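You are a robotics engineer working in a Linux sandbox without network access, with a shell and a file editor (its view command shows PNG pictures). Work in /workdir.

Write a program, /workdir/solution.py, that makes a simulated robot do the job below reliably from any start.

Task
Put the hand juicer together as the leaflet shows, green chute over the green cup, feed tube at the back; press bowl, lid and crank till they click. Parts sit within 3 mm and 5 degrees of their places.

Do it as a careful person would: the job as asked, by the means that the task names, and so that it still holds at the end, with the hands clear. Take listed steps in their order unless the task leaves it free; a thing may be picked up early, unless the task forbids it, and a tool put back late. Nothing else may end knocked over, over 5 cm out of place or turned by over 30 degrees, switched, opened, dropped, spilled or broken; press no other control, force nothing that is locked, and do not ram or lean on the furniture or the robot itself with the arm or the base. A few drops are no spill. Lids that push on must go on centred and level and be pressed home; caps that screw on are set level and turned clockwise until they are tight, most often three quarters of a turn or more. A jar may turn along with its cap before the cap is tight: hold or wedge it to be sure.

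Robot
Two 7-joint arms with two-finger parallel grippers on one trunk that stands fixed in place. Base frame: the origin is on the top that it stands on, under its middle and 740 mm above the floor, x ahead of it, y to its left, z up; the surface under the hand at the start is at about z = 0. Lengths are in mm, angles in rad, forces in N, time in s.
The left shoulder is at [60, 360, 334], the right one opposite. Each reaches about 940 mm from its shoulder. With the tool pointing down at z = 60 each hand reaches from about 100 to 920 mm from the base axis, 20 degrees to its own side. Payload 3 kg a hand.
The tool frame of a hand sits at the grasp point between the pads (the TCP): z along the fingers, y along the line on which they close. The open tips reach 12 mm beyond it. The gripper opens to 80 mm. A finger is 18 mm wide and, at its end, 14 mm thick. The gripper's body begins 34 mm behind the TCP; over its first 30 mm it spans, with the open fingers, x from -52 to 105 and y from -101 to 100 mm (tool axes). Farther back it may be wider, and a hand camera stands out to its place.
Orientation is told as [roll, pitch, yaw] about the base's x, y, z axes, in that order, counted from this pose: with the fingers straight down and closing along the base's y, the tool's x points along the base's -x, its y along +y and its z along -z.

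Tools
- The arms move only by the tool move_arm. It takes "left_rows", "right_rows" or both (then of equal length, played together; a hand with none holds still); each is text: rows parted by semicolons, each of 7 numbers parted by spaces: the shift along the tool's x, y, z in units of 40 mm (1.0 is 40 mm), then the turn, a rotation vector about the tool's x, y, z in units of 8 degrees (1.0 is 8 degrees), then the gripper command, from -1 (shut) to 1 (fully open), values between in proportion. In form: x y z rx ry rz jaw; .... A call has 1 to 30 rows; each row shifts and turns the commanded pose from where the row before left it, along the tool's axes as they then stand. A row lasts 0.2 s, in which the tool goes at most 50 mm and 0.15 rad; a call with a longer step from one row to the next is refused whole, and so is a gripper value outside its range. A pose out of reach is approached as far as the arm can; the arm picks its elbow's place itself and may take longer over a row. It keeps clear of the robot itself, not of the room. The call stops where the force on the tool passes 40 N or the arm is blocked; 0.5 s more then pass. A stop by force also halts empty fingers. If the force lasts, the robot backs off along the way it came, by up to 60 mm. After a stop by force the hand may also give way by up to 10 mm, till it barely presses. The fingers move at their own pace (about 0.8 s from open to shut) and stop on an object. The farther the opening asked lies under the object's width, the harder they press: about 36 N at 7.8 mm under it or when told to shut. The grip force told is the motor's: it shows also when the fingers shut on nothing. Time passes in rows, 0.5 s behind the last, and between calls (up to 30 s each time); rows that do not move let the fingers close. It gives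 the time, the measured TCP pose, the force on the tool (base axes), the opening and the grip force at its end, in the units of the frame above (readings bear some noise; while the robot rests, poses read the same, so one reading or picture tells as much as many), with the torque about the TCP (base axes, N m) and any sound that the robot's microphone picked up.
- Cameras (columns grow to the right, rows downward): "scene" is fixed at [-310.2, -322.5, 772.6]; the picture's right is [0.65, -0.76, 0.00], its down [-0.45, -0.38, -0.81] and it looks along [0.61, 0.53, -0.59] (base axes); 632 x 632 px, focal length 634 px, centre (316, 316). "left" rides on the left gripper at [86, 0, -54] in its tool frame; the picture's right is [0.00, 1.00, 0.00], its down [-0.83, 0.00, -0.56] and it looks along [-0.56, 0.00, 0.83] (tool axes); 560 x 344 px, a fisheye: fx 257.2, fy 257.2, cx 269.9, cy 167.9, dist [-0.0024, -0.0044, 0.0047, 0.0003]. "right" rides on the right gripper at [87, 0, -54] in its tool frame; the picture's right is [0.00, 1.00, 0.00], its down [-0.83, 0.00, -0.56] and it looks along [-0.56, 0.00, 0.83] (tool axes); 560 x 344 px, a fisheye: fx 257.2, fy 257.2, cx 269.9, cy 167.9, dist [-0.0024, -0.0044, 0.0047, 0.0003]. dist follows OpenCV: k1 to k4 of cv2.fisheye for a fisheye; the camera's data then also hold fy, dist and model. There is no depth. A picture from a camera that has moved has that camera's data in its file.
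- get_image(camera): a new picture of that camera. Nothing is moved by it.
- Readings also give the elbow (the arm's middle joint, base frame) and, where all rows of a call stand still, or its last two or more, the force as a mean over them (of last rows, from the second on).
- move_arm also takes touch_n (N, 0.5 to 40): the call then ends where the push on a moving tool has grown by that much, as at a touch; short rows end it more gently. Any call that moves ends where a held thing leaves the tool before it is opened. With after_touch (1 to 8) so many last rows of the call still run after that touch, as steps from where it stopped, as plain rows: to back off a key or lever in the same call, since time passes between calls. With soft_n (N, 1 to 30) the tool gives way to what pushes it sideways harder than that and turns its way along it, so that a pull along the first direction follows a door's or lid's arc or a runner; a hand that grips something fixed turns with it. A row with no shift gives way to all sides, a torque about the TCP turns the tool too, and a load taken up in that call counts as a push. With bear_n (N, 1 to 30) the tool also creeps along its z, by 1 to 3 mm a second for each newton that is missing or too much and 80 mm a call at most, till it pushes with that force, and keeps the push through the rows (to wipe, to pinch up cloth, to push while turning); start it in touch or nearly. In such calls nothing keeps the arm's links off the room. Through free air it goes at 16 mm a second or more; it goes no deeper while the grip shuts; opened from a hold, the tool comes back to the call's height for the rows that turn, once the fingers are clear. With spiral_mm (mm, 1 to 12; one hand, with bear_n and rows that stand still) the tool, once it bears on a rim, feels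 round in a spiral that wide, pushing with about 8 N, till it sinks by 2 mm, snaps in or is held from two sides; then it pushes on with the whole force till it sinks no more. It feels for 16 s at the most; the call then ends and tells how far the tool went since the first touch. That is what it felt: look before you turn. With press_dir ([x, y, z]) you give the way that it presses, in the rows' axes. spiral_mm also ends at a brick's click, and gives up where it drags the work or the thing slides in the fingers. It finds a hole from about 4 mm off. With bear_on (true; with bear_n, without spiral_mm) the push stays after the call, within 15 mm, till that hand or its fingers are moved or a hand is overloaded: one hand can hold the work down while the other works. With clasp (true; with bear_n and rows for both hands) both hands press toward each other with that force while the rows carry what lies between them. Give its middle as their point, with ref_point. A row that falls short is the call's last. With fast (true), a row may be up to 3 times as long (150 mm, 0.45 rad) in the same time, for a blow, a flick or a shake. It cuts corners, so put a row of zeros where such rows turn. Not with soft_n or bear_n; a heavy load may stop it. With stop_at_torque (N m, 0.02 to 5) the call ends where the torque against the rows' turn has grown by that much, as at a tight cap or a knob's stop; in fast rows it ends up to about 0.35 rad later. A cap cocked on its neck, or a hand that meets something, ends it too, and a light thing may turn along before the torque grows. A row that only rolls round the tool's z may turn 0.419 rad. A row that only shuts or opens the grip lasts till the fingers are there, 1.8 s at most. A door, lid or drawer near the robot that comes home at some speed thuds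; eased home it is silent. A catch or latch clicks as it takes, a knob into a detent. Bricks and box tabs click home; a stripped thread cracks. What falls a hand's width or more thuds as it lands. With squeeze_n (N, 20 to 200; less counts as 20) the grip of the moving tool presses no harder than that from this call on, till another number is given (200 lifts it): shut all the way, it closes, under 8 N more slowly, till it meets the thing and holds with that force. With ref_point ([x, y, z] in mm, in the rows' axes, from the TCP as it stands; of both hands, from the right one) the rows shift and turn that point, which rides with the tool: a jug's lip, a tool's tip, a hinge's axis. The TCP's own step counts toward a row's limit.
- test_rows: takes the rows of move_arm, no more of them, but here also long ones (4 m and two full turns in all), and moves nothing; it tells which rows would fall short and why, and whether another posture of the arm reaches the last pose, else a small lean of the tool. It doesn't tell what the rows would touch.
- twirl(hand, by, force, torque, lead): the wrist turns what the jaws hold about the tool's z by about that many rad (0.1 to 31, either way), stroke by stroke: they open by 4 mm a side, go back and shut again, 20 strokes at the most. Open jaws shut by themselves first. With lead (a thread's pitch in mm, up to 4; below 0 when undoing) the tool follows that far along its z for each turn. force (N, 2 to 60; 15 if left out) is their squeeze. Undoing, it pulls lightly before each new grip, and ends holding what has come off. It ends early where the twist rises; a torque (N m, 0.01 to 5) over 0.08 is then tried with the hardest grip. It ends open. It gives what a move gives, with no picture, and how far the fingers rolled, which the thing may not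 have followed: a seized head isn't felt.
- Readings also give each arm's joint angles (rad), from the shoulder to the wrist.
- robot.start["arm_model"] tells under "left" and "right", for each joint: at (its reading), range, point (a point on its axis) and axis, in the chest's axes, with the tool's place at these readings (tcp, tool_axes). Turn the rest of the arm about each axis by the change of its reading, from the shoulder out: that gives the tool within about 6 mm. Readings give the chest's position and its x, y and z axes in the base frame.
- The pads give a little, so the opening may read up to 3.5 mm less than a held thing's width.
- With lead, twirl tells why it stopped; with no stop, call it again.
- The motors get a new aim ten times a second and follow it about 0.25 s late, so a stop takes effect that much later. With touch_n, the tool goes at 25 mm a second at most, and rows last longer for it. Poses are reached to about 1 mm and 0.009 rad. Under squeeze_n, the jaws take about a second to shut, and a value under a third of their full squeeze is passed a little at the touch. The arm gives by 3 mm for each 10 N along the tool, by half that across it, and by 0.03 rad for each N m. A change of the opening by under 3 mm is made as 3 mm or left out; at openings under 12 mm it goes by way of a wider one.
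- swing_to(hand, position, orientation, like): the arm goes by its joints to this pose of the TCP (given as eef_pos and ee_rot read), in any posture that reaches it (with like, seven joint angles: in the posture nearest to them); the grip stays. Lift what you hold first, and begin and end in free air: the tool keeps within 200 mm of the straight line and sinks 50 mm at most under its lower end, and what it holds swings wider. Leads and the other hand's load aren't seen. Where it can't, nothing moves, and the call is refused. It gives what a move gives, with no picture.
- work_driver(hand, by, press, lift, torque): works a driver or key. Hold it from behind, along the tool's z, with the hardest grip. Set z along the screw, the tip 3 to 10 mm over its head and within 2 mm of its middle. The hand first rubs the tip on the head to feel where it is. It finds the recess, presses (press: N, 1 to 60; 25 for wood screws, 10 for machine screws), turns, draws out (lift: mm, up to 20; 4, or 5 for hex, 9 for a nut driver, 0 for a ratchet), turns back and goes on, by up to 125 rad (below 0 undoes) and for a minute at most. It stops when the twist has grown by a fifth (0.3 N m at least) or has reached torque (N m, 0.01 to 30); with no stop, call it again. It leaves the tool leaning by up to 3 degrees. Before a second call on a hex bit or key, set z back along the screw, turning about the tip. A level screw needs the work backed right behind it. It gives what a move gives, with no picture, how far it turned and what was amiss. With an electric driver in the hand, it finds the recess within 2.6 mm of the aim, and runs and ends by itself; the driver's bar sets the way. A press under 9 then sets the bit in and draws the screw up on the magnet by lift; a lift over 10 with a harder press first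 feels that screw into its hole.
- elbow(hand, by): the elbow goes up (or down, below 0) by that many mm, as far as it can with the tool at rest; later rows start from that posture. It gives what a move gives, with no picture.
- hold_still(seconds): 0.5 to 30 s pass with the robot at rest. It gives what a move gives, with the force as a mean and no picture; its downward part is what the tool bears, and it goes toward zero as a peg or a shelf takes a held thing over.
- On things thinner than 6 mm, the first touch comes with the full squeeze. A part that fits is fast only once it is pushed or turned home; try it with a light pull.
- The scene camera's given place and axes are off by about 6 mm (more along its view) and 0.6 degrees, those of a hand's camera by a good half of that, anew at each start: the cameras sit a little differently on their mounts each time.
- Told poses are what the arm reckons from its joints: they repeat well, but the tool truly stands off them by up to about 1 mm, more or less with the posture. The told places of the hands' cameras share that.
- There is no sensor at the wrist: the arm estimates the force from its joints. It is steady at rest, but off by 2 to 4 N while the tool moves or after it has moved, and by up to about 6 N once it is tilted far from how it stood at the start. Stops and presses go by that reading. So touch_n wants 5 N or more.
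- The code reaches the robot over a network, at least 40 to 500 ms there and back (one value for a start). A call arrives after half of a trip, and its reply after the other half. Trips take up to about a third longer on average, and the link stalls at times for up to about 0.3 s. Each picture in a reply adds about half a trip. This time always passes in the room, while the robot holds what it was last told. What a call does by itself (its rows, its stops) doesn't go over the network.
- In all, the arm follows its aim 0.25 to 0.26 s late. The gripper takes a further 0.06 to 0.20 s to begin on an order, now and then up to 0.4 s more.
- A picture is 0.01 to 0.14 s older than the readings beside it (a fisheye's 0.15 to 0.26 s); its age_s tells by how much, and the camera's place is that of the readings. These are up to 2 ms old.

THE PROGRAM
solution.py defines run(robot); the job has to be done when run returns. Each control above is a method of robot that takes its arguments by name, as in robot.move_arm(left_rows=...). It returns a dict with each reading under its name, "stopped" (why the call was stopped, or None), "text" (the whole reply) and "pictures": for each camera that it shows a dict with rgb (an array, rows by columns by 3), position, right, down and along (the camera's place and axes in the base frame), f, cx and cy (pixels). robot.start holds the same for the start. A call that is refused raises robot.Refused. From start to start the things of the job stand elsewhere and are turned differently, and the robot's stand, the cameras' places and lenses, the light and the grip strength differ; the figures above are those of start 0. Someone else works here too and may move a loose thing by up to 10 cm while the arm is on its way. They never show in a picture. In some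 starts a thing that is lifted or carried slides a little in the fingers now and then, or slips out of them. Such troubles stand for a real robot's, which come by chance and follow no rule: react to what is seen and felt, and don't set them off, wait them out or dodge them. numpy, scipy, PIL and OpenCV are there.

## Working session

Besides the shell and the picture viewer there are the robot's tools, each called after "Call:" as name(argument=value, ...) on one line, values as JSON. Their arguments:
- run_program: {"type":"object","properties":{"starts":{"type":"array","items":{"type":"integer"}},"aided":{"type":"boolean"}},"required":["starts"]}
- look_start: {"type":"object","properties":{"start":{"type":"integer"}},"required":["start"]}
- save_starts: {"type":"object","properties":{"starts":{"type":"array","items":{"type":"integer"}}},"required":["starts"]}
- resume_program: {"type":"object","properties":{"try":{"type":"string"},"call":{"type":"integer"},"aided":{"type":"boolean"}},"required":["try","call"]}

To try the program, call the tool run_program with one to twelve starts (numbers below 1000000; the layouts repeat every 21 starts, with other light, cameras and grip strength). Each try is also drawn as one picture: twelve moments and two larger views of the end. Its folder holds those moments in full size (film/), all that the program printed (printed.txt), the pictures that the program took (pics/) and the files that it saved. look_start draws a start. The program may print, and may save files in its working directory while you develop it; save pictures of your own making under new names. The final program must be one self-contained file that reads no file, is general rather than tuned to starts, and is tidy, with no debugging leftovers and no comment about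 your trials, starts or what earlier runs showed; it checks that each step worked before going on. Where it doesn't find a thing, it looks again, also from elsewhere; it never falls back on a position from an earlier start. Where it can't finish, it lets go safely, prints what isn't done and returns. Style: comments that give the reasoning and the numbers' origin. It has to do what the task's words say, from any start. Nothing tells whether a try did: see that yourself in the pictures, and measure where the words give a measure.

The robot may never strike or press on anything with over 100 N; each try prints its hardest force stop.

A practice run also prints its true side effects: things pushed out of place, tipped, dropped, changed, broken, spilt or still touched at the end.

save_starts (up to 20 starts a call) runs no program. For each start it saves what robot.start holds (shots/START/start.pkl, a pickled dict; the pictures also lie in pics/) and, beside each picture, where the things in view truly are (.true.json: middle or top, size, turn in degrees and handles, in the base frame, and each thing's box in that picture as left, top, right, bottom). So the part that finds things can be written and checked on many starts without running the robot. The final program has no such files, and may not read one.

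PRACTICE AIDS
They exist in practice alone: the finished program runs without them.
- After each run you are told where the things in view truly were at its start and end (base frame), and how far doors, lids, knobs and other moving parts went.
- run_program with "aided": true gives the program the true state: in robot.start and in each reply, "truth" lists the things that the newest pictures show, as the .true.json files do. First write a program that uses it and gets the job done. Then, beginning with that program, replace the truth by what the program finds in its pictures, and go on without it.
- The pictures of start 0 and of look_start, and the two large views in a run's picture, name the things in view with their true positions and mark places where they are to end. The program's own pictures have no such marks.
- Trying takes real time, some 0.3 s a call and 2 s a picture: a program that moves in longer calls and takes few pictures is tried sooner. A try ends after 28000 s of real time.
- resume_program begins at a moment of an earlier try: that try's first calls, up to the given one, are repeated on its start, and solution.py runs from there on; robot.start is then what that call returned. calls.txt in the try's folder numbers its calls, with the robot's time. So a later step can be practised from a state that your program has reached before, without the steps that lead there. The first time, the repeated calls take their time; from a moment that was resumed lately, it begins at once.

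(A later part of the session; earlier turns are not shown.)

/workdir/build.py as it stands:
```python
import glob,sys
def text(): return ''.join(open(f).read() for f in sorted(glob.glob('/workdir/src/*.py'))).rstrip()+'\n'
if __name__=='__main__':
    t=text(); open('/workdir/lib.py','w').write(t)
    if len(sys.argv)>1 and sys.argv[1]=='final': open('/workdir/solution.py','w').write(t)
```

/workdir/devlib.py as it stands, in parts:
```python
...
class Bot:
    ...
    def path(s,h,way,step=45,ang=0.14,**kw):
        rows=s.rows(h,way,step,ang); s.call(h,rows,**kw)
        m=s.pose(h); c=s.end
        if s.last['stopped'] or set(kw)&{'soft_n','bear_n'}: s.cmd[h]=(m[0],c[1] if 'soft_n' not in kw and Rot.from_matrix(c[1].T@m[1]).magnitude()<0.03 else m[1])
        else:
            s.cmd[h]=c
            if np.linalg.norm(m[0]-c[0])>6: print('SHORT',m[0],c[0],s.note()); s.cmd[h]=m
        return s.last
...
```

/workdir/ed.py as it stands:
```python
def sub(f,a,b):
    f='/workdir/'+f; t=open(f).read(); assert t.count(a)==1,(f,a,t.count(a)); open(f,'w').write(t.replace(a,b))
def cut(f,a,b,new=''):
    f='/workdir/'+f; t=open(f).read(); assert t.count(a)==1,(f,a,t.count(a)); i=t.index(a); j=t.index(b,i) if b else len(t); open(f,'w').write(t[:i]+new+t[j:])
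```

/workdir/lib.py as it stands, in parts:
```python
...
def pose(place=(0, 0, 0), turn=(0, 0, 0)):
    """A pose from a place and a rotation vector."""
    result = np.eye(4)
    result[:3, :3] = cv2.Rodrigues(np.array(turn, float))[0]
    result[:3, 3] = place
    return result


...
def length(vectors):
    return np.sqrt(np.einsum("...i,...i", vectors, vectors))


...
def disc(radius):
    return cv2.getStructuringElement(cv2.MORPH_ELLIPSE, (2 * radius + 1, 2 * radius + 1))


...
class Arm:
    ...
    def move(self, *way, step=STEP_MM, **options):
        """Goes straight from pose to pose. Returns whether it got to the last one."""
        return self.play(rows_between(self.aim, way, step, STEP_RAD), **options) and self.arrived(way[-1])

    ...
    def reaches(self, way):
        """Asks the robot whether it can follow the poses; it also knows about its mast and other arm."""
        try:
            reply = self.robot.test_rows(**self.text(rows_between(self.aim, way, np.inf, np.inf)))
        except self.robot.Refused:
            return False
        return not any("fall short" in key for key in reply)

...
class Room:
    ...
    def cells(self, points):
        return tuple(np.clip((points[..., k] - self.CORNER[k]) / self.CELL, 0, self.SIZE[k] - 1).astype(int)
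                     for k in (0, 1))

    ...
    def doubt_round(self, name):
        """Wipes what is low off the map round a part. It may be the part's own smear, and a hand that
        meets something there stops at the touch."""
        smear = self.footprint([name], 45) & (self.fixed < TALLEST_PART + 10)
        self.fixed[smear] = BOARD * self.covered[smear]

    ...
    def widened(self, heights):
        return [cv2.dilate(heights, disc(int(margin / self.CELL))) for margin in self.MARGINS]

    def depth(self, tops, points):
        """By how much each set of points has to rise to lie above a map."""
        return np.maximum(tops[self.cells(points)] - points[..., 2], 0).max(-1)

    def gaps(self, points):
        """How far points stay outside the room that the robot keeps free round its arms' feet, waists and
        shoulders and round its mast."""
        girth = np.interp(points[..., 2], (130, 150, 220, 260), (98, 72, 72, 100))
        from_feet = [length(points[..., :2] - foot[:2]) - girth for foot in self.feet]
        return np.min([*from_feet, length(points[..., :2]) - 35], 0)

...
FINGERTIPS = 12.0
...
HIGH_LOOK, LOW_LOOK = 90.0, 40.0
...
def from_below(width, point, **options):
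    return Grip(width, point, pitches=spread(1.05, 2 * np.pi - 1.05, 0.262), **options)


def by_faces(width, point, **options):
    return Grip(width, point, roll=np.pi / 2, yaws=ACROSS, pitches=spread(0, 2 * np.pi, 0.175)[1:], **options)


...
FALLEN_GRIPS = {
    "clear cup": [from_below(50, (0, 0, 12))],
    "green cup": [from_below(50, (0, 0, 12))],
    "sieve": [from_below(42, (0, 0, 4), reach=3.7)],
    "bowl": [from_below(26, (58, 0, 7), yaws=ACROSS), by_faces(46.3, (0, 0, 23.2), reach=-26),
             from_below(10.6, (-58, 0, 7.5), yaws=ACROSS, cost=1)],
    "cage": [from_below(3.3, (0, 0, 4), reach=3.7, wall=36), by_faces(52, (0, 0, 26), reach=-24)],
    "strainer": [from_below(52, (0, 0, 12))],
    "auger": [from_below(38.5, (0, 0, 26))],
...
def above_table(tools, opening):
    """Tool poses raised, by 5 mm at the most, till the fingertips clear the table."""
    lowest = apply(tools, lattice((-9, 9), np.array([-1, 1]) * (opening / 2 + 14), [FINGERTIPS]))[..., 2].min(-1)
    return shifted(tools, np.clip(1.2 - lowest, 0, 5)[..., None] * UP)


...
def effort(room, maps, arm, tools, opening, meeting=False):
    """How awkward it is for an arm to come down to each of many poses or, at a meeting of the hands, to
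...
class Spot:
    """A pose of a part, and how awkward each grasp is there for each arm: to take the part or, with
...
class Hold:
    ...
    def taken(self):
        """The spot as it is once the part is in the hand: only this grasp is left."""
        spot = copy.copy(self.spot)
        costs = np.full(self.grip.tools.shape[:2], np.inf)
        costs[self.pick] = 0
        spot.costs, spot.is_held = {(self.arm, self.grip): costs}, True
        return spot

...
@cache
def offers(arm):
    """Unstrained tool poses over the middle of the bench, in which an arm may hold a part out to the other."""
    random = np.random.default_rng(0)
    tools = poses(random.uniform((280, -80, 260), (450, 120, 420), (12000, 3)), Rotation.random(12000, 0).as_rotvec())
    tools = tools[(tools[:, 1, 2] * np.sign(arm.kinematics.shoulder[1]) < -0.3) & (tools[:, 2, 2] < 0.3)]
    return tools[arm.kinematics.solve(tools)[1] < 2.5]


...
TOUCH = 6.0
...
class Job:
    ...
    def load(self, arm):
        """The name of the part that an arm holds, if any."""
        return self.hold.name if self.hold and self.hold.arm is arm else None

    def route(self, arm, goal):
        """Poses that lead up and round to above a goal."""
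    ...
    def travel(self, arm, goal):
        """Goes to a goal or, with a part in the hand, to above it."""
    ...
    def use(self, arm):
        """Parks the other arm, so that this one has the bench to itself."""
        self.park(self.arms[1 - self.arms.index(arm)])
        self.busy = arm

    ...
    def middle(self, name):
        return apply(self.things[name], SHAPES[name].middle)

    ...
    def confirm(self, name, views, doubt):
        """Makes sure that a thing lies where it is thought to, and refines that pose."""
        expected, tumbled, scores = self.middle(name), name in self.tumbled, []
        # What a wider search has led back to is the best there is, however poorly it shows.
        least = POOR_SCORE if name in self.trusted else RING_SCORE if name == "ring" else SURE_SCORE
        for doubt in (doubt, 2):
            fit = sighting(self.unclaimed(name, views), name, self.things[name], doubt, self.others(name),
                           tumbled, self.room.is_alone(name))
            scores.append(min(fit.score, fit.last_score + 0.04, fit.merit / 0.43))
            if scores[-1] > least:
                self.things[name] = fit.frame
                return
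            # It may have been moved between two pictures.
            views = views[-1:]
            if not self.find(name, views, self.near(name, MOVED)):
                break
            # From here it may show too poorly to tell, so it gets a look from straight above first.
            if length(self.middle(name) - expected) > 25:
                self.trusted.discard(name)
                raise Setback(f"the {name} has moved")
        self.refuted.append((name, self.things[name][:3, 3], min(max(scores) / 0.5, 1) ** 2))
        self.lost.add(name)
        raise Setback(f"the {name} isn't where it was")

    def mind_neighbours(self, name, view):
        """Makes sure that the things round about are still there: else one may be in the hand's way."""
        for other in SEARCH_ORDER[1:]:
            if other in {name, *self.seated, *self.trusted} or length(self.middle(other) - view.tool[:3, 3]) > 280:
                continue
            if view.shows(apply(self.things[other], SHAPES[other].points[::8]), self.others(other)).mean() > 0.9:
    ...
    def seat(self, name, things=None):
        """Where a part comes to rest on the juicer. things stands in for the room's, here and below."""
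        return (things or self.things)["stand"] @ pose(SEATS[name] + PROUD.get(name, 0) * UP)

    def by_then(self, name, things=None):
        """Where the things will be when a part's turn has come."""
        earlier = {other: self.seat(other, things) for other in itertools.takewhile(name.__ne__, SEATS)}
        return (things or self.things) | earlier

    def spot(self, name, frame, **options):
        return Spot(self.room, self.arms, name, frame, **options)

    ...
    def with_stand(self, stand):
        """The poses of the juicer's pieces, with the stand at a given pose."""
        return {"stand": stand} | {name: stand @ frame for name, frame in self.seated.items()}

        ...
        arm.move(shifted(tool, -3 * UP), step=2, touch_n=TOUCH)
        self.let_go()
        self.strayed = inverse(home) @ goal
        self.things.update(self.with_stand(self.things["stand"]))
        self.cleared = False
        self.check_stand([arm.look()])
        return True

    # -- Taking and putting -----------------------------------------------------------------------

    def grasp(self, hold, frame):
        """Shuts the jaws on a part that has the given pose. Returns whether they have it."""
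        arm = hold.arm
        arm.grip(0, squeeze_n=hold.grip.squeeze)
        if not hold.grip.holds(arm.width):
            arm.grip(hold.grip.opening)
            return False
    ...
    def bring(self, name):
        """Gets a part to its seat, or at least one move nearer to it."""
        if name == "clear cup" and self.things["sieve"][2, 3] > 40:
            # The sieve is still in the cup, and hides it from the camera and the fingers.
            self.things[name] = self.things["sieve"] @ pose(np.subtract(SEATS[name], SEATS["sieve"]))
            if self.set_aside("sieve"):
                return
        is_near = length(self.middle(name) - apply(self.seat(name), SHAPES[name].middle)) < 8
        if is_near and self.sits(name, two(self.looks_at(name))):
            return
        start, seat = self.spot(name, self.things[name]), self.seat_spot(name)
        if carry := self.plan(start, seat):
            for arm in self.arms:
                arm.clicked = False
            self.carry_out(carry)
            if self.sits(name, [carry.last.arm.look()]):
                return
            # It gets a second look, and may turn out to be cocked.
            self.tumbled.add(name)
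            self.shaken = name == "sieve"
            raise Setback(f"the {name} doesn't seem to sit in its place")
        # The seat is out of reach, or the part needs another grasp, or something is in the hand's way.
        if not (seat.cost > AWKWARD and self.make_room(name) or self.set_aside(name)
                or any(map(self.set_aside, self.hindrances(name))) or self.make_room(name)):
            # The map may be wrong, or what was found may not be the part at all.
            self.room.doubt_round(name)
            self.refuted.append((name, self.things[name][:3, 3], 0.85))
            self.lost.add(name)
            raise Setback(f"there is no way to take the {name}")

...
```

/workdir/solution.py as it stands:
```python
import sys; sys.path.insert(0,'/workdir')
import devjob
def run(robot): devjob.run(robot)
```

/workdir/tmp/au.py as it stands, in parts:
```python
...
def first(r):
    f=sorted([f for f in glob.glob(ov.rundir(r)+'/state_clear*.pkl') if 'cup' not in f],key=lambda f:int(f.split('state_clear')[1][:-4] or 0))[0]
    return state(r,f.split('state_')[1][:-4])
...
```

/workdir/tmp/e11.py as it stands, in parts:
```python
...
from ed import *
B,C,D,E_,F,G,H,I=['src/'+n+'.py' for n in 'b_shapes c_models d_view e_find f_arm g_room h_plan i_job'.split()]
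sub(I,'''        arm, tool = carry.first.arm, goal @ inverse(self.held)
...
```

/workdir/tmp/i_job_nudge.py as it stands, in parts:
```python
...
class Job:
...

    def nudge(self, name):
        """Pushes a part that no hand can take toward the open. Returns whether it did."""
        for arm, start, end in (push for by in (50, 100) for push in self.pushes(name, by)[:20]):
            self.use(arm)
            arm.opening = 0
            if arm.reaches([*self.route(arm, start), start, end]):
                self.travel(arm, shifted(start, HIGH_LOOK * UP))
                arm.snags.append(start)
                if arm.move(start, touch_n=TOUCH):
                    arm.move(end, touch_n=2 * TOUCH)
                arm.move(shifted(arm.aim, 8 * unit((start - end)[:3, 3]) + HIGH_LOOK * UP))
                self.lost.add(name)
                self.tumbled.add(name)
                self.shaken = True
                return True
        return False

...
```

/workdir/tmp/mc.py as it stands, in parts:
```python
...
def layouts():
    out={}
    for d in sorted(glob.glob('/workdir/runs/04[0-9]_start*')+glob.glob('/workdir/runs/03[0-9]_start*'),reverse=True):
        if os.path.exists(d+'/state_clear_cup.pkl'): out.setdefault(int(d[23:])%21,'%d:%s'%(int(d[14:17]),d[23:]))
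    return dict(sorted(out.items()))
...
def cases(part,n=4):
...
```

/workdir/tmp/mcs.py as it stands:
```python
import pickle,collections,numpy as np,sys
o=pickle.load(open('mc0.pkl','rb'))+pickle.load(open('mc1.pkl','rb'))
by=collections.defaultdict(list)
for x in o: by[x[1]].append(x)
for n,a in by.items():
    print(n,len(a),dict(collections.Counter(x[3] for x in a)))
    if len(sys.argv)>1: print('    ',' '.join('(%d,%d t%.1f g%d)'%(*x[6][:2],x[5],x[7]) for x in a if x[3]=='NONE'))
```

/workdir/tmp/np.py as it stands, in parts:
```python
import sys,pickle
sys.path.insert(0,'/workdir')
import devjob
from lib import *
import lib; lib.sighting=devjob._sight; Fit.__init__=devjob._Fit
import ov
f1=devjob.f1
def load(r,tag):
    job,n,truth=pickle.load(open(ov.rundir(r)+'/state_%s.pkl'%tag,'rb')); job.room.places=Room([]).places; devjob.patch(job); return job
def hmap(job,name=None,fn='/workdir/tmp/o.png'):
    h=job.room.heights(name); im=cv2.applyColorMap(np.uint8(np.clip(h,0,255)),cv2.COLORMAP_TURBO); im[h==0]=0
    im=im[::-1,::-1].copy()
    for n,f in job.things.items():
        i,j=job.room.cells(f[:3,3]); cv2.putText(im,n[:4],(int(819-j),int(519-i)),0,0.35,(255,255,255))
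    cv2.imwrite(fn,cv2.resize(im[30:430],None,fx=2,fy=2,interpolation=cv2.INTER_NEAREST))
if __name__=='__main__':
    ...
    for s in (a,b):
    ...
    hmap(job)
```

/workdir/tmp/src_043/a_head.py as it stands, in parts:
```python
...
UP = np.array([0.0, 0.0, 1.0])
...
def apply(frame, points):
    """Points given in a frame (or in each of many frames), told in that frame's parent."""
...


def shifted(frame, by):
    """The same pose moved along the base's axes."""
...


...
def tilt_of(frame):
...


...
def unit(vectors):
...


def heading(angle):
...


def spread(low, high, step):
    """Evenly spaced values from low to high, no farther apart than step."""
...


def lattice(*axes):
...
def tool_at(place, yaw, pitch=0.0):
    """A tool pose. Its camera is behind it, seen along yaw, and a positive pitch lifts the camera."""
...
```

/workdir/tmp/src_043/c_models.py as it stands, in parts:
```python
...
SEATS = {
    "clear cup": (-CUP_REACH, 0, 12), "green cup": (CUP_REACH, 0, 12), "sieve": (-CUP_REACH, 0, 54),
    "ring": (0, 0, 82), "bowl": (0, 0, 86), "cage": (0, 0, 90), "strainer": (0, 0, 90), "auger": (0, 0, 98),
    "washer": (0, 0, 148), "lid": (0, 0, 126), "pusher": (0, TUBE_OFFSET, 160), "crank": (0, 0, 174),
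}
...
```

```bash
cd /workdir && grep -n "^def tool_at" -A8 src/a_head.py; grep -n "^def heading" -A4 src/a_head.py; grep -n "^def shifted" -A8 src/a_head.py; cat > tmp/e12.py <<'E'
import sys; sys.path.insert(0,'/workdir')
from ed import *
B,C,D,E_,F,G,H,I=['src/'+n+'.py' for n in 'b_shapes c_models d_view e_find f_arm g_room h_plan i_job'.split()]
sub(H,'''    "clear cup": [from_below(50, (0, 0, 12))],
    "green cup": [from_below(50, (0, 0, 12))],
''','''    "clear cup": [from_below(50, (0, 0, 12)), by_faces(51.8, (0, 0, 26), reach=-13, cost=1)],
    "green cup": [from_below(50, (0, 0, 12)), by_faces(51.8, (0, 0, 26), reach=-13, cost=1)],
''')
sub(H,'''[from_below(52, (0, 0, 12))]''','''[from_below(52, (0, 0, 12)), by_faces(61.2, (0, 0, 30.6), reach=-14, cost=1)]''')
sub(H,'''@cache
def offers(arm):''','''def shoves(room, arms, name):
    """Ways to push a part with the shut fingertips to where it can be taken, the best first: each is an
    arm, its pose behind the part, and its shift from there."""
    frame, heights, choices = room.things[name], room.heights(without=name), []
    cloud, before, after = apply(frame, room.clouds[name]), room.widened(room.heights()), room.widened(heights)
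    foot = cloud.mean(0) * (1, 1, 0) + (cloud[:, 2].min() + FINGERTIPS) * UP
    stances = lattice((18, 30), spread(0, 2 * np.pi, 0.53)[1:], spread(-0.8, 0.8, 0.4))
    for far, way in itertools.product((60, 120), heading(spread(0, 2 * np.pi, 0.53)[1:])):
        is_free = room.depth(heights, cloud + spread(0, far, 10)[:, None, None] * way).max() < 2
        if is_free and room.bare[room.cells(foot + far * way)]:
            edge = foot + ((cloud - foot) @ way).min() * way
            tools = above_table(np.array([tool_at(edge - gap * way, yaw, pitch) for gap, yaw, pitch in stances]), 0)
            # The fingertips start some 10 mm short of the part.
            shift, onward = (far + 10) * way, Spot(room, arms, name, shifted(frame, far * way)).cost
            for arm in arms if onward < np.inf else ():
                costs = effort(room, before, arm, tools, 0) + effort(room, after, arm, shifted(tools, shift), 0)
                choices.append((costs.min() + 2 * onward, arm, tools[costs.argmin()], shift))
    return [shove for cost, *shove in sorted(choices, key=lambda choice: choice[0]) if cost < np.inf]


@cache
def offers(arm):''')
sub(I,'''    # -- Taking and putting ---''','''    def nudge(self, name):
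        """Pushes a part out of a place where no grasp is possible."""
        for arm, tool, shift in shoves(self.room, self.arms, name)[:6]:
            self.use(arm)
            arm.opening = 0
            if arm.reaches([*self.route(arm, tool), tool, shifted(tool, shift)]):
                self.travel(arm, shifted(tool, HIGH_LOOK * UP))
                if arm.move(tool, touch_n=TOUCH) and arm.move(shifted(tool, shift), touch_n=TOUCH):
                    self.things[name] = shifted(self.things[name], shift)
                else:
                    arm.snags.append(tool)
                arm.move(shifted(arm.aim, -10 * unit(shift)))
                return

    # -- Taking and putting ---''')
sub(I,'''            # The map may be wrong, or what was found may not be the part at all.
            self.room.doubt_round(name)
            self.refuted.append((name, self.things[name][:3, 3], 0.85))
            self.lost.add(name)
''','''            self.lost.add(name)
            if name in self.trusted and seat.cost < np.inf:
                self.nudge(name)
            else:
                # The map may be wrong, or what was found may not be the part at all.
                self.room.doubt_round(name)
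                self.refuted.append((name, self.things[name][:3, 3], 0.7))
''')
E
python3 tmp/e12.py && python3 build.py; cat > tmp/mc2.py <<'E'
from mc import *
o=pickle.load(open('mc%s.pkl'%sys.argv[1],'rb')); bad={x[:3] for x in o if x[3]=='NONE'}
out=[]
for job,r,name,k in cases(int(sys.argv[1])):
    if (r,name,k) not in bad or name=='washer' and k>1: continue
    f=job.things[name]; t=time.time()
    c=job.spot(name,f).cost
    s=shoves(job.room,job.arms,name) if c==np.inf else []
    print(r,name,k,f1(job.middle(name),0),'t%.1f'%tilt_of(f),'cost %.1f'%c,'shoves',len(s),'%.0fs'%(time.time()-t),flush=True)
E
cd tmp; export OMP_NUM_THREADS=1 OPENBLAS_NUM_THREADS=1; time (python3 mc2.py 0 >m0.txt & python3 mc2.py 1 > m1.txt; wait); cat m0.txt m1.txt | sort -k2,2 | cut -d' ' -f1-
```

```text
117:def tool_at(place, yaw, pitch=0.0):
118-    """A tool pose. Its camera is behind it, seen along yaw, and a positive pitch lifts the camera."""
119-    return yawed(yaw, place) @ pose(turn=(0, pitch, 0)) @ FINGERS_DOWN
120-
121-
100:def heading(angle):
101-    return np.stack([np.cos(angle), np.sin(angle), np.zeros_like(angle, float)], -1)
102-
103-
104-def spread(low, high, step):
64:def shifted(frame, by):
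65-    """The same pose moved along the base's axes."""
66-    result = frame.copy()
67-    result[..., :3, 3] += by
68-    return result
69-
70-
71-def drawn_back(tool, by):
72-    """A tool pose moved back along its own fingers."""
35:164 bowl 3 602 380 41 t1.6 cost inf shoves 0 7s
35:165 bowl 3 449 193 47 t1.0 cost inf shoves 0 5s
35:167 bowl 0 500 235 41 t1.6 cost inf shoves 0 8s
42:215 bowl 1 489 363 47 t1.0 cost inf shoves 0 12s
43:222 bowl 0 509 282 42 t1.6 cost inf shoves 0 13s
44:216 bowl 0 528 610 42 t1.6 cost inf shoves 0 10s
44:216 bowl 3 468 631 47 t1.0 cost inf shoves 0 10s
44:220 bowl 1 502 425 42 t1.6 cost inf shoves 0 9s
30:85 cage 0 193 366 38 t1.6 cost inf shoves 0 19s
35:165 cage 1 193 304 38 t1.6 cost inf shoves 0 20s
35:167 cage 2 208 307 38 t1.6 cost inf shoves 0 19s
35:167 cage 3 135 238 38 t1.6 cost inf shoves 0 22s
42:213 cage 2 214 307 38 t1.6 cost inf shoves 1 24s
43:218 cage 0 221 331 38 t1.6 cost inf shoves 0 19s
35:165 crank 0 195 85 19 t0.7 cost inf shoves 12 21s
35:167 crank 0 118 60 14 t2.0 cost inf shoves 4 11s
42:215 crank 0 454 -109 19 t0.7 cost inf shoves 0 15s
44:225 crank 2 362 -123 16 t2.2 cost inf shoves 12 14s
44:226 crank 1 421 -107 17 t2.5 cost inf shoves 2 10s
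31:107 green cup 2 366 -210 26 t1.5 cost 2.2 shoves 0 1s
42:210 green cup 3 633 -126 26 t1.5 cost inf shoves 0 12s
44:226 green cup 1 338 -213 26 t1.5 cost 2.3 shoves 0 1s
35:167 pusher 0 580 -122 18 t1.6 cost inf shoves 0 12s
35:167 pusher 3 624 -277 18 t1.6 cost inf shoves 0 13s
42:213 pusher 1 644 -138 22 t2.3 cost inf shoves 0 12s
42:214 pusher 1 686 -312 18 t1.6 cost inf shoves 0 9s
43:218 pusher 0 585 -246 18 t1.6 cost inf shoves 0 14s
43:218 pusher 1 602 -249 18 t1.6 cost inf shoves 0 10s
43:218 pusher 2 615 -280 18 t1.6 cost inf shoves 0 9s
43:218 pusher 3 560 -264 18 t1.6 cost inf shoves 1 11s
43:219 pusher 1 601 -190 18 t1.6 cost inf shoves 0 9s
44:220 pusher 1 621 -76 22 t2.3 cost inf shoves 0 9s
44:220 pusher 3 608 15 15 t0.0 cost inf shoves 0 9s
44:226 pusher 1 628 -233 22 t2.3 cost inf shoves 0 12s
30:85 ring 1 479 58 2 t0.0 cost inf shoves 0 7s
35:164 ring 2 480 119 2 t0.0 cost inf shoves 0 7s
35:165 ring 0 462 106 2 t0.0 cost inf shoves 0 5s
42:210 ring 1 464 219 2 t0.0 cost inf shoves 0 6s
42:214 ring 0 475 158 2 t0.0 cost inf shoves 0 4s
42:214 ring 2 474 148 2 t0.0 cost inf shoves 0 1s
43:217 ring 1 469 127 2 t0.0 cost inf shoves 0 5s
43:222 ring 0 511 149 2 t0.0 cost inf shoves 0 3s
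43:222 ring 1 497 130 2 t0.0 cost inf shoves 0 2s
43:222 ring 3 462 148 2 t0.0 cost inf shoves 0 2s
44:216 ring 0 512 421 2 t0.0 cost inf shoves 0 5s
44:216 ring 1 453 428 2 t0.0 cost inf shoves 0 5s
30:85 sieve 0 120 -177 28 t1.6 cost inf shoves 3 13s
30:85 sieve 3 116 -109 28 t1.6 cost inf shoves 2 18s
42:210 sieve 3 122 47 28 t1.6 cost inf shoves 0 12s
42:214 sieve 3 183 -336 22 t0.9 cost inf shoves 0 8s
42:215 sieve 3 114 41 22 t0.9 cost inf shoves 0 13s
43:217 sieve 0 143 -7 28 t1.6 cost inf shoves 0 15s
43:217 sieve 2 83 -82 28 t1.6 cost inf shoves 0 18s
43:218 sieve 2 141 -167 28 t1.6 cost inf shoves 7 20s
43:219 sieve 0 110 -237 28 t1.6 cost inf shoves 0 11s
43:219 sieve 1 136 -238 28 t1.6 cost inf shoves 0 14s
43:219 sieve 2 192 -283 28 t1.6 cost inf shoves 0 10s
43:219 sieve 3 68 -229 28 t1.6 cost inf shoves 0 14s
43:221 sieve 2 170 -241 28 t1.6 cost inf shoves 0 11s
43:221 sieve 3 101 -89 28 t1.6 cost inf shoves 0 12s
43:222 sieve 0 159 51 28 t1.6 cost inf shoves 0 16s
44:220 sieve 2 99 71 22 t0.9 cost inf shoves 0 20s
44:225 sieve 0 630 -221 28 t1.6 cost inf shoves 0 9s
44:225 sieve 1 488 -217 22 t0.9 cost inf shoves 14 18s
44:225 sieve 2 550 -257 28 t1.6 cost inf shoves 0 12s
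44:226 sieve 3 146 -201 28 t1.6 cost inf shoves 1 15s
42:213 strainer 1 107 59 27 t1.5 cost 2.3 shoves 0 1s
44:220 strainer 1 141 220 27 t1.5 cost 2.0 shoves 0 1s
30:85 washer 1 481 50 2 t0.0 cost inf shoves 0 20s
31:107 washer 0 419 59 2 t0.0 cost inf shoves 2 11s
35:164 washer 1 482 95 2 t0.0 cost inf shoves 0 11s
35:165 washer 1 532 -33 2 t0.0 cost inf shoves 0 2s
42:210 washer 0 469 223 2 t0.0 cost inf shoves 0 12s
42:213 washer 0 478 104 2 t0.0 cost inf shoves 0 21s
42:214 washer 0 427 74 2 t0.0 cost inf shoves 0 11s
42:215 washer 0 432 103 2 t0.0 cost inf shoves 0 5s
42:215 washer 1 539 43 2 t0.0 cost inf shoves 0 1s
43:217 washer 0 426 36 2 t0.0 cost inf shoves 0 9s
43:217 washer 1 509 115 2 t0.0 cost inf shoves 0 10s
43:218 washer 0 526 20 2 t0.0 cost inf shoves 0 7s
43:218 washer 1 504 115 2 t0.0 cost inf shoves 0 9s
43:219 washer 0 539 -34 2 t0.0 cost inf shoves 0 3s
43:221 washer 0 540 51 2 t0.0 cost inf shoves 0 6s
43:221 washer 1 514 126 2 t0.0 cost inf shoves 0 9s
43:222 washer 0 428 -14 2 t0.0 cost inf shoves 0 17s
43:222 washer 1 446 114 2 t0.0 cost inf shoves 0 8s
44:216 washer 0 471 429 2 t0.0 cost inf shoves 0 14s
44:216 washer 1 478 410 2 t0.0 cost inf shoves 0 10s
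44:220 washer 0 397 280 2 t0.0 cost inf shoves 0 6s
44:224 washer 1 423 13 2 t0.0 cost inf shoves 0 8s
44:225 washer 0 484 85 2 t0.0 cost inf shoves 0 15s
real	9m6.460s
user	14m39.986s
sys	1m24.801s
```

```bash
cd /workdir/tmp && cat > mc3.py <<'E'
from mc import *
part=int(sys.argv[1]); out=[]
for lay,r in layouts().items():
    if lay%2!=part: continue
    job=load(r,'clear_cup'); base=dict(job.things); rng=np.random.default_rng(lay); R=job.room
    for a in job.arms: a.snags=[]
    for name in SEATS:
        if name in('ring','washer'): continue
        job.things.update(base); job.things.update(job.by_then(name)); home=job.things[name]
        job.seated={o:pose(SEATS[o]) for o in itertools.takewhile(name.__ne__,SEATS)}
        h=cv2.dilate(R.heights(without=name),disc(4))
        if name=='crank' and home[2,3]>15: continue
        for k in range(4):
            for _ in range(200):
                f=shifted(home,rng.uniform(50,100)*heading(rng.uniform(0,7))); c=apply(f,R.clouds[name][::3])
                if not(h[R.cells(c)].max()>0 or min(length(c[:,:2]-ft[:2]).min() for ft in R.feet)<100 or c[:,0].min()<40): break
            else: continue
            job.things[name]=f; s=job.spot(name,f); c=s.cost; how='direct'
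            if c==np.inf:
                juicer=job.with_stand(job.things['stand'])
                how='hindered' if job.spot(name,f,things=juicer).cost<np.inf else 'NONE'
            out.append((r,name,k,how,c,tilt_of(f),job.middle(name),R.gaps(job.middle(name)),f))
pickle.dump(out,open('mu%s.pkl'%part,'wb'))
E
export OMP_NUM_THREADS=1 OPENBLAS_NUM_THREADS=1; time (python3 mc3.py 0 & python3 mc3.py 1; wait); sed 's/mc\([01]\).pkl/mu\1.pkl/g' mcs.py > mus.py; python3 mus.py v
```

```text
clear cup 80 {'direct': 80}
     
green cup 80 {'direct': 80}
     
sieve 80 {'direct': 77, 'hindered': 3}
     
bowl 80 {'direct': 80}
     
cage 80 {'direct': 80}
     
strainer 80 {'direct': 80}
     
auger 80 {'direct': 80}
     
lid 80 {'direct': 80}
     
pusher 80 {'direct': 72, 'NONE': 8}
     (644,-271 t0.0 g492) (658,-254 t0.0 g509) (622,13 t0.0 g562) (677,-229 t0.0 g533) (643,-273 t0.0 g491) (675,-221 t0.0 g532) (663,-222 t0.0 g520) (617,-213 t0.0 g477)
crank 64 {'direct': 64}
     
real	5m45.240s
user	9m27.006s
sys	0m51.475s
```

```bash
cd /workdir && cat > tmp/e13.py <<'E'
import sys; sys.path.insert(0,'/workdir')
from ed import *
B,C,D,E_,F,G,H,I=['src/'+n+'.py' for n in 'b_shapes c_models d_view e_find f_arm g_room h_plan i_job'.split()]
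cut(H,'def shoves(','''@cache
def offers(arm):''','''def drags(room, arms, name):
    """Ways to drag a part, with the shut fingertips on its top, to where it can be taken. Each is an arm,
    its pose on the part and its shift from there, and the best come first."""
    frame, heights, choices = room.things[name], room.heights(without=name), []
    cloud, maps = apply(frame, room.clouds[name]), room.widened(heights)
    top = cloud[np.argmax(cloud[:, 2] - 0.1 * length((cloud - cloud.mean(0))[:, :2]))]
    stances = lattice(spread(0, 2 * np.pi, 0.27)[1:], spread(-0.8, 0.8, 0.4), [FINGERTIPS])
    tools = np.array([tool_at(top + height * UP, yaw, pitch) for yaw, pitch, height in stances])
    firsts = {arm: effort(room, maps, arm, tools, 0) for arm in arms}
    for far, way in itertools.product((60, 120), heading(spread(0, 2 * np.pi, 0.53)[1:])):
        is_free = room.depth(heights, cloud + spread(10, far, 10)[:, None, None] * way).max() < 2
        if is_free and room.bare[room.cells(top + far * way)]:
            onward = Spot(room, arms, name, shifted(frame, far * way)).cost
            for arm in arms if onward < np.inf else ():
                costs = firsts[arm] + effort(room, maps, arm, shifted(tools, far * way), 0)
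                choices.append((costs.min() + 2 * onward, arm, tools[costs.argmin()], far * way))
    return [drag for cost, *drag in sorted(choices, key=lambda choice: choice[0]) if cost < np.inf]


''')
E
python3 tmp/e13.py && python3 build.py; cd tmp; sed -i 's/shoves(job/drags(job/; s/name==.washer. and k>1/name in("washer","sieve") and k>0/' mc2.py; export OMP_NUM_THREADS=1 OPENBLAS_NUM_THREADS=1; time (python3 mc2.py 0 >m0.txt & python3 mc2.py 1 > m1.txt; wait); cat m0.txt m1.txt | sort -k2,2 | cut -d' ' -f1-
```

```text
35:164 bowl 3 602 380 41 t1.6 cost inf shoves 4 4s
35:165 bowl 3 449 193 47 t1.0 cost inf shoves 0 4s
35:167 bowl 0 500 235 41 t1.6 cost inf shoves 16 6s
42:215 bowl 1 489 363 47 t1.0 cost inf shoves 0 11s
43:222 bowl 0 509 282 42 t1.6 cost inf shoves 19 6s
44:216 bowl 0 528 610 42 t1.6 cost inf shoves 9 8s
44:216 bowl 3 468 631 47 t1.0 cost inf shoves 0 11s
44:220 bowl 1 502 425 42 t1.6 cost inf shoves 12 7s
30:85 cage 0 193 366 38 t1.6 cost inf shoves 7 18s
35:165 cage 1 193 304 38 t1.6 cost inf shoves 14 13s
35:167 cage 2 208 307 38 t1.6 cost inf shoves 8 12s
35:167 cage 3 135 238 38 t1.6 cost inf shoves 18 12s
42:213 cage 2 214 307 38 t1.6 cost inf shoves 12 21s
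43:218 cage 0 221 331 38 t1.6 cost inf shoves 7 14s
35:165 crank 0 195 85 19 t0.7 cost inf shoves 19 12s
35:167 crank 0 118 60 14 t2.0 cost inf shoves 12 7s
42:215 crank 0 454 -109 19 t0.7 cost inf shoves 14 10s
44:225 crank 2 362 -123 16 t2.2 cost inf shoves 16 8s
44:226 crank 1 421 -107 17 t2.5 cost inf shoves 6 7s
31:107 green cup 2 366 -210 26 t1.5 cost 2.2 shoves 0 1s
42:210 green cup 3 633 -126 26 t1.5 cost inf shoves 3 12s
44:226 green cup 1 338 -213 26 t1.5 cost 2.3 shoves 0 1s
35:167 pusher 0 580 -122 18 t1.6 cost inf shoves 12 5s
35:167 pusher 3 624 -277 18 t1.6 cost inf shoves 12 5s
42:213 pusher 1 644 -138 22 t2.3 cost inf shoves 3 10s
42:214 pusher 1 686 -312 18 t1.6 cost inf shoves 0 5s
43:218 pusher 0 585 -246 18 t1.6 cost inf shoves 3 9s
43:218 pusher 1 602 -249 18 t1.6 cost inf shoves 2 6s
43:218 pusher 2 615 -280 18 t1.6 cost inf shoves 3 6s
43:218 pusher 3 560 -264 18 t1.6 cost inf shoves 10 8s
43:219 pusher 1 601 -190 18 t1.6 cost inf shoves 0 7s
44:220 pusher 1 621 -76 22 t2.3 cost inf shoves 0 7s
44:220 pusher 3 608 15 15 t0.0 cost inf shoves 0 5s
44:226 pusher 1 628 -233 22 t2.3 cost inf shoves 0 9s
30:85 ring 1 479 58 2 t0.0 cost inf shoves 4 7s
35:164 ring 2 480 119 2 t0.0 cost inf shoves 8 5s
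35:165 ring 0 462 106 2 t0.0 cost inf shoves 0 2s
42:210 ring 1 464 219 2 t0.0 cost inf shoves 3 5s
42:214 ring 0 475 158 2 t0.0 cost inf shoves 0 2s
42:214 ring 2 474 148 2 t0.0 cost inf shoves 0 2s
43:217 ring 1 469 127 2 t0.0 cost inf shoves 2 4s
43:222 ring 0 511 149 2 t0.0 cost inf shoves 0 4s
43:222 ring 1 497 130 2 t0.0 cost inf shoves 0 2s
43:222 ring 3 462 148 2 t0.0 cost inf shoves 0 2s
44:216 ring 0 512 421 2 t0.0 cost inf shoves 2 3s
44:216 ring 1 453 428 2 t0.0 cost inf shoves 5 6s
30:85 sieve 0 120 -177 28 t1.6 cost inf shoves 13 14s
43:217 sieve 0 143 -7 28 t1.6 cost inf shoves 7 15s
43:219 sieve 0 110 -237 28 t1.6 cost inf shoves 0 8s
43:222 sieve 0 159 51 28 t1.6 cost inf shoves 12 14s
44:225 sieve 0 630 -221 28 t1.6 cost inf shoves 0 7s
42:213 strainer 1 107 59 27 t1.5 cost 2.3 shoves 0 1s
44:220 strainer 1 141 220 27 t1.5 cost 2.0 shoves 0 1s
31:107 washer 0 419 59 2 t0.0 cost inf shoves 2 10s
42:210 washer 0 469 223 2 t0.0 cost inf shoves 2 11s
42:213 washer 0 478 104 2 t0.0 cost inf shoves 11 17s
42:214 washer 0 427 74 2 t0.0 cost inf shoves 0 7s
42:215 washer 0 432 103 2 t0.0 cost inf shoves 0 4s
43:217 washer 0 426 36 2 t0.0 cost inf shoves 0 6s
43:218 washer 0 526 20 2 t0.0 cost inf shoves 0 7s
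43:219 washer 0 539 -34 2 t0.0 cost inf shoves 0 3s
43:221 washer 0 540 51 2 t0.0 cost inf shoves 0 6s
43:222 washer 0 428 -14 2 t0.0 cost inf shoves 12 9s
44:216 washer 0 471 429 2 t0.0 cost inf shoves 4 12s
44:220 washer 0 397 280 2 t0.0 cost inf shoves 0 5s
44:225 washer 0 484 85 2 t0.0 cost inf shoves 0 11s
real	5m10.081s
user	7m41.263s
sys	0m43.199s
```

```bash
cd /workdir && cat > tmp/e14.py <<'E'
import sys; sys.path.insert(0,'/workdir')
from ed import *
B,C,D,E_,F,G,H,I=['src/'+n+'.py' for n in 'b_shapes c_models d_view e_find f_arm g_room h_plan i_job'.split()]
sub(H,'''            onward = Spot(room, arms, name, shifted(frame, far * way)).cost
''','''            # Across its axis, a part that lies on its side would roll out from under the fingers.
            onward = 2 * Spot(room, arms, name, shifted(frame, far * way)).cost + 6 * abs(np.cross(way, frame[:3, 2])[2])
''')
sub(H,"costs.min() + 2 * onward","costs.min() + onward")
cut(I,'''    def nudge(self''','''    # -- Taking and putting ---''','''    def drag(self, name):
        """Draws a part out of a place where no grasp is possible."""
        for arm, tool, shift in drags(self.room, self.arms, name)[:6]:
            self.use(arm)
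            arm.opening = 0
            if arm.reaches([*self.route(arm, tool), tool, shifted(tool, shift)]):
                self.travel(arm, shifted(tool, 20 * UP))
                arm.move(shifted(tool, -6 * UP), step=2, touch_n=TOUCH)
                # The arm's give turns 2 mm past the touch into a steady push of about 7 N.
                pressing = shifted(arm.aim, -2 * UP)
                arm.move(pressing, shifted(pressing, shift), step=6)
                arm.snags.append(tool)
                self.things[name] = shifted(self.things[name], shift)
                return

''')
sub(I,"self.nudge(name)","self.drag(name)")
E
python3 tmp/e14.py && python3 build.py; cat > solution.py <<'E'
import sys; sys.path.insert(0,'/workdir')
import devjob,lib
lib.FALLEN_GRIPS['strainer'].pop()
lib.SEATS=dict(list(lib.SEATS.items())[:7])
def run(robot): devjob.run(robot,'/workdir/runs/044_start225/state_strainer341.pkl')
E
sed -n 150,170p devjob.py; grep -n "^SEATS" -A5 src/c_models.py
```

```text
    try: lib.run(spy)
    except Exception: log(traceback.format_exc()); print(traceback.format_exc()[-600:])
    log('end t%.0f real %.0f swings %d'%(spy.clock,time.time()-T0,spy.swings))
66:SEATS = {
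67-    "clear cup": (-CUP_REACH, 0, 12), "green cup": (CUP_REACH, 0, 12), "sieve": (-CUP_REACH, 0, 54),
68-    "ring": (0, 0, 82), "bowl": (0, 0, 86), "cage": (0, 0, 90), "strainer": (0, 0, 90), "auger": (0, 0, 98),
69-    "washer": (0, 0, 148), "lid": (0, 0, 126), "pusher": (0, TUBE_OFFSET, 160), "crank": (0, 0, 174),
70-}
71-# Till they are pressed, these rest so much higher.
```

Call:
resume_program(try="044_start225", call=341, aided=true)

```text
start 225: the program ran to its end; ended at 689 s after 156 calls; force stops 0; side effects: none; picture: runs/045_start225/film.png
truly, at the start (base frame, mm): juicer stand middle [347.0, 74.0, 58.0], turned -92.0 degrees; clear juice cup middle [295.0, -121.0, 26.0], turned -97.0 degrees; green pulp cup middle [377.0, -180.0, 26.0], turned -91.0 degrees; pip sieve middle [564.0, -255.0, 9.0], turned 53.0 degrees; orange sealing ring middle [470.0, 123.0, 20.0], turned -89.0 degrees; green wiper cage middle [292.0, 275.0, 26.0], turned 97.0 degrees; steel strainer middle [146.0, 240.0, 31.0], turned -85.0 degrees; brown auger middle [273.0, -196.0, 48.0], turned 44.0 degrees; white thrust washer middle [472.0, 48.0, 20.0], turned -89.0 degrees; green pusher middle [385.0, -95.0, 16.0], turned -136.0 degrees; juicing bowl middle [429.0, 321.0, 23.0], turned 51.0 degrees; juicer lid middle [132.0, 7.0, 26.0], turned 40.0 degrees; crank middle [473.0, -64.0, 39.0], turned -89.0 degrees; leaflet middle [637.0, 81.0, 133.0], turned -92.0 degrees; large white ring middle [458.0, -278.0, 20.0], turned -90.0 degrees; large white ring middle [458.0, -342.0, 20.0], turned -90.0 degrees
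truly, at the end (base frame, mm): juicer stand middle [347.0, 74.0, 58.0], turned -92.0 degrees; clear juice cup middle [349.0, 160.0, 38.0], turned -83.0 degrees; green pulp cup middle [345.0, -12.0, 38.0], turned -47.0 degrees; pip sieve middle [350.0, 160.0, 63.0], turned 112.0 degrees; orange sealing ring middle [347.0, 74.0, 84.0], turned 119.0 degrees; green wiper cage middle [347.0, 74.0, 116.0], turned 110.0 degrees; steel strainer middle [346.0, 75.0, 121.0], turned -20.0 degrees; brown auger middle [273.0, -196.0, 48.0], turned 44.0 degrees; white thrust washer middle [472.0, 48.0, 20.0], turned -89.0 degrees; green pusher middle [385.0, -95.0, 16.0], turned -136.0 degrees; juicing bowl middle [347.0, 72.0, 109.0], turned -92.0 degrees; juicer lid middle [132.0, 7.0, 26.0], turned 40.0 degrees; crank middle [473.0, -64.0, 39.0], turned -89.0 degrees; leaflet middle [642.0, -550.0, 133.0], turned -90.0 degrees; large white ring middle [458.0, -342.0, 20.0], turned -90.0 degrees; small white ring middle [393.0, -342.0, 20.0], turned -90.0 degrees
Trying again, as there is no way to take the strainer.
Trying again, as there is no way to take the strainer.
```

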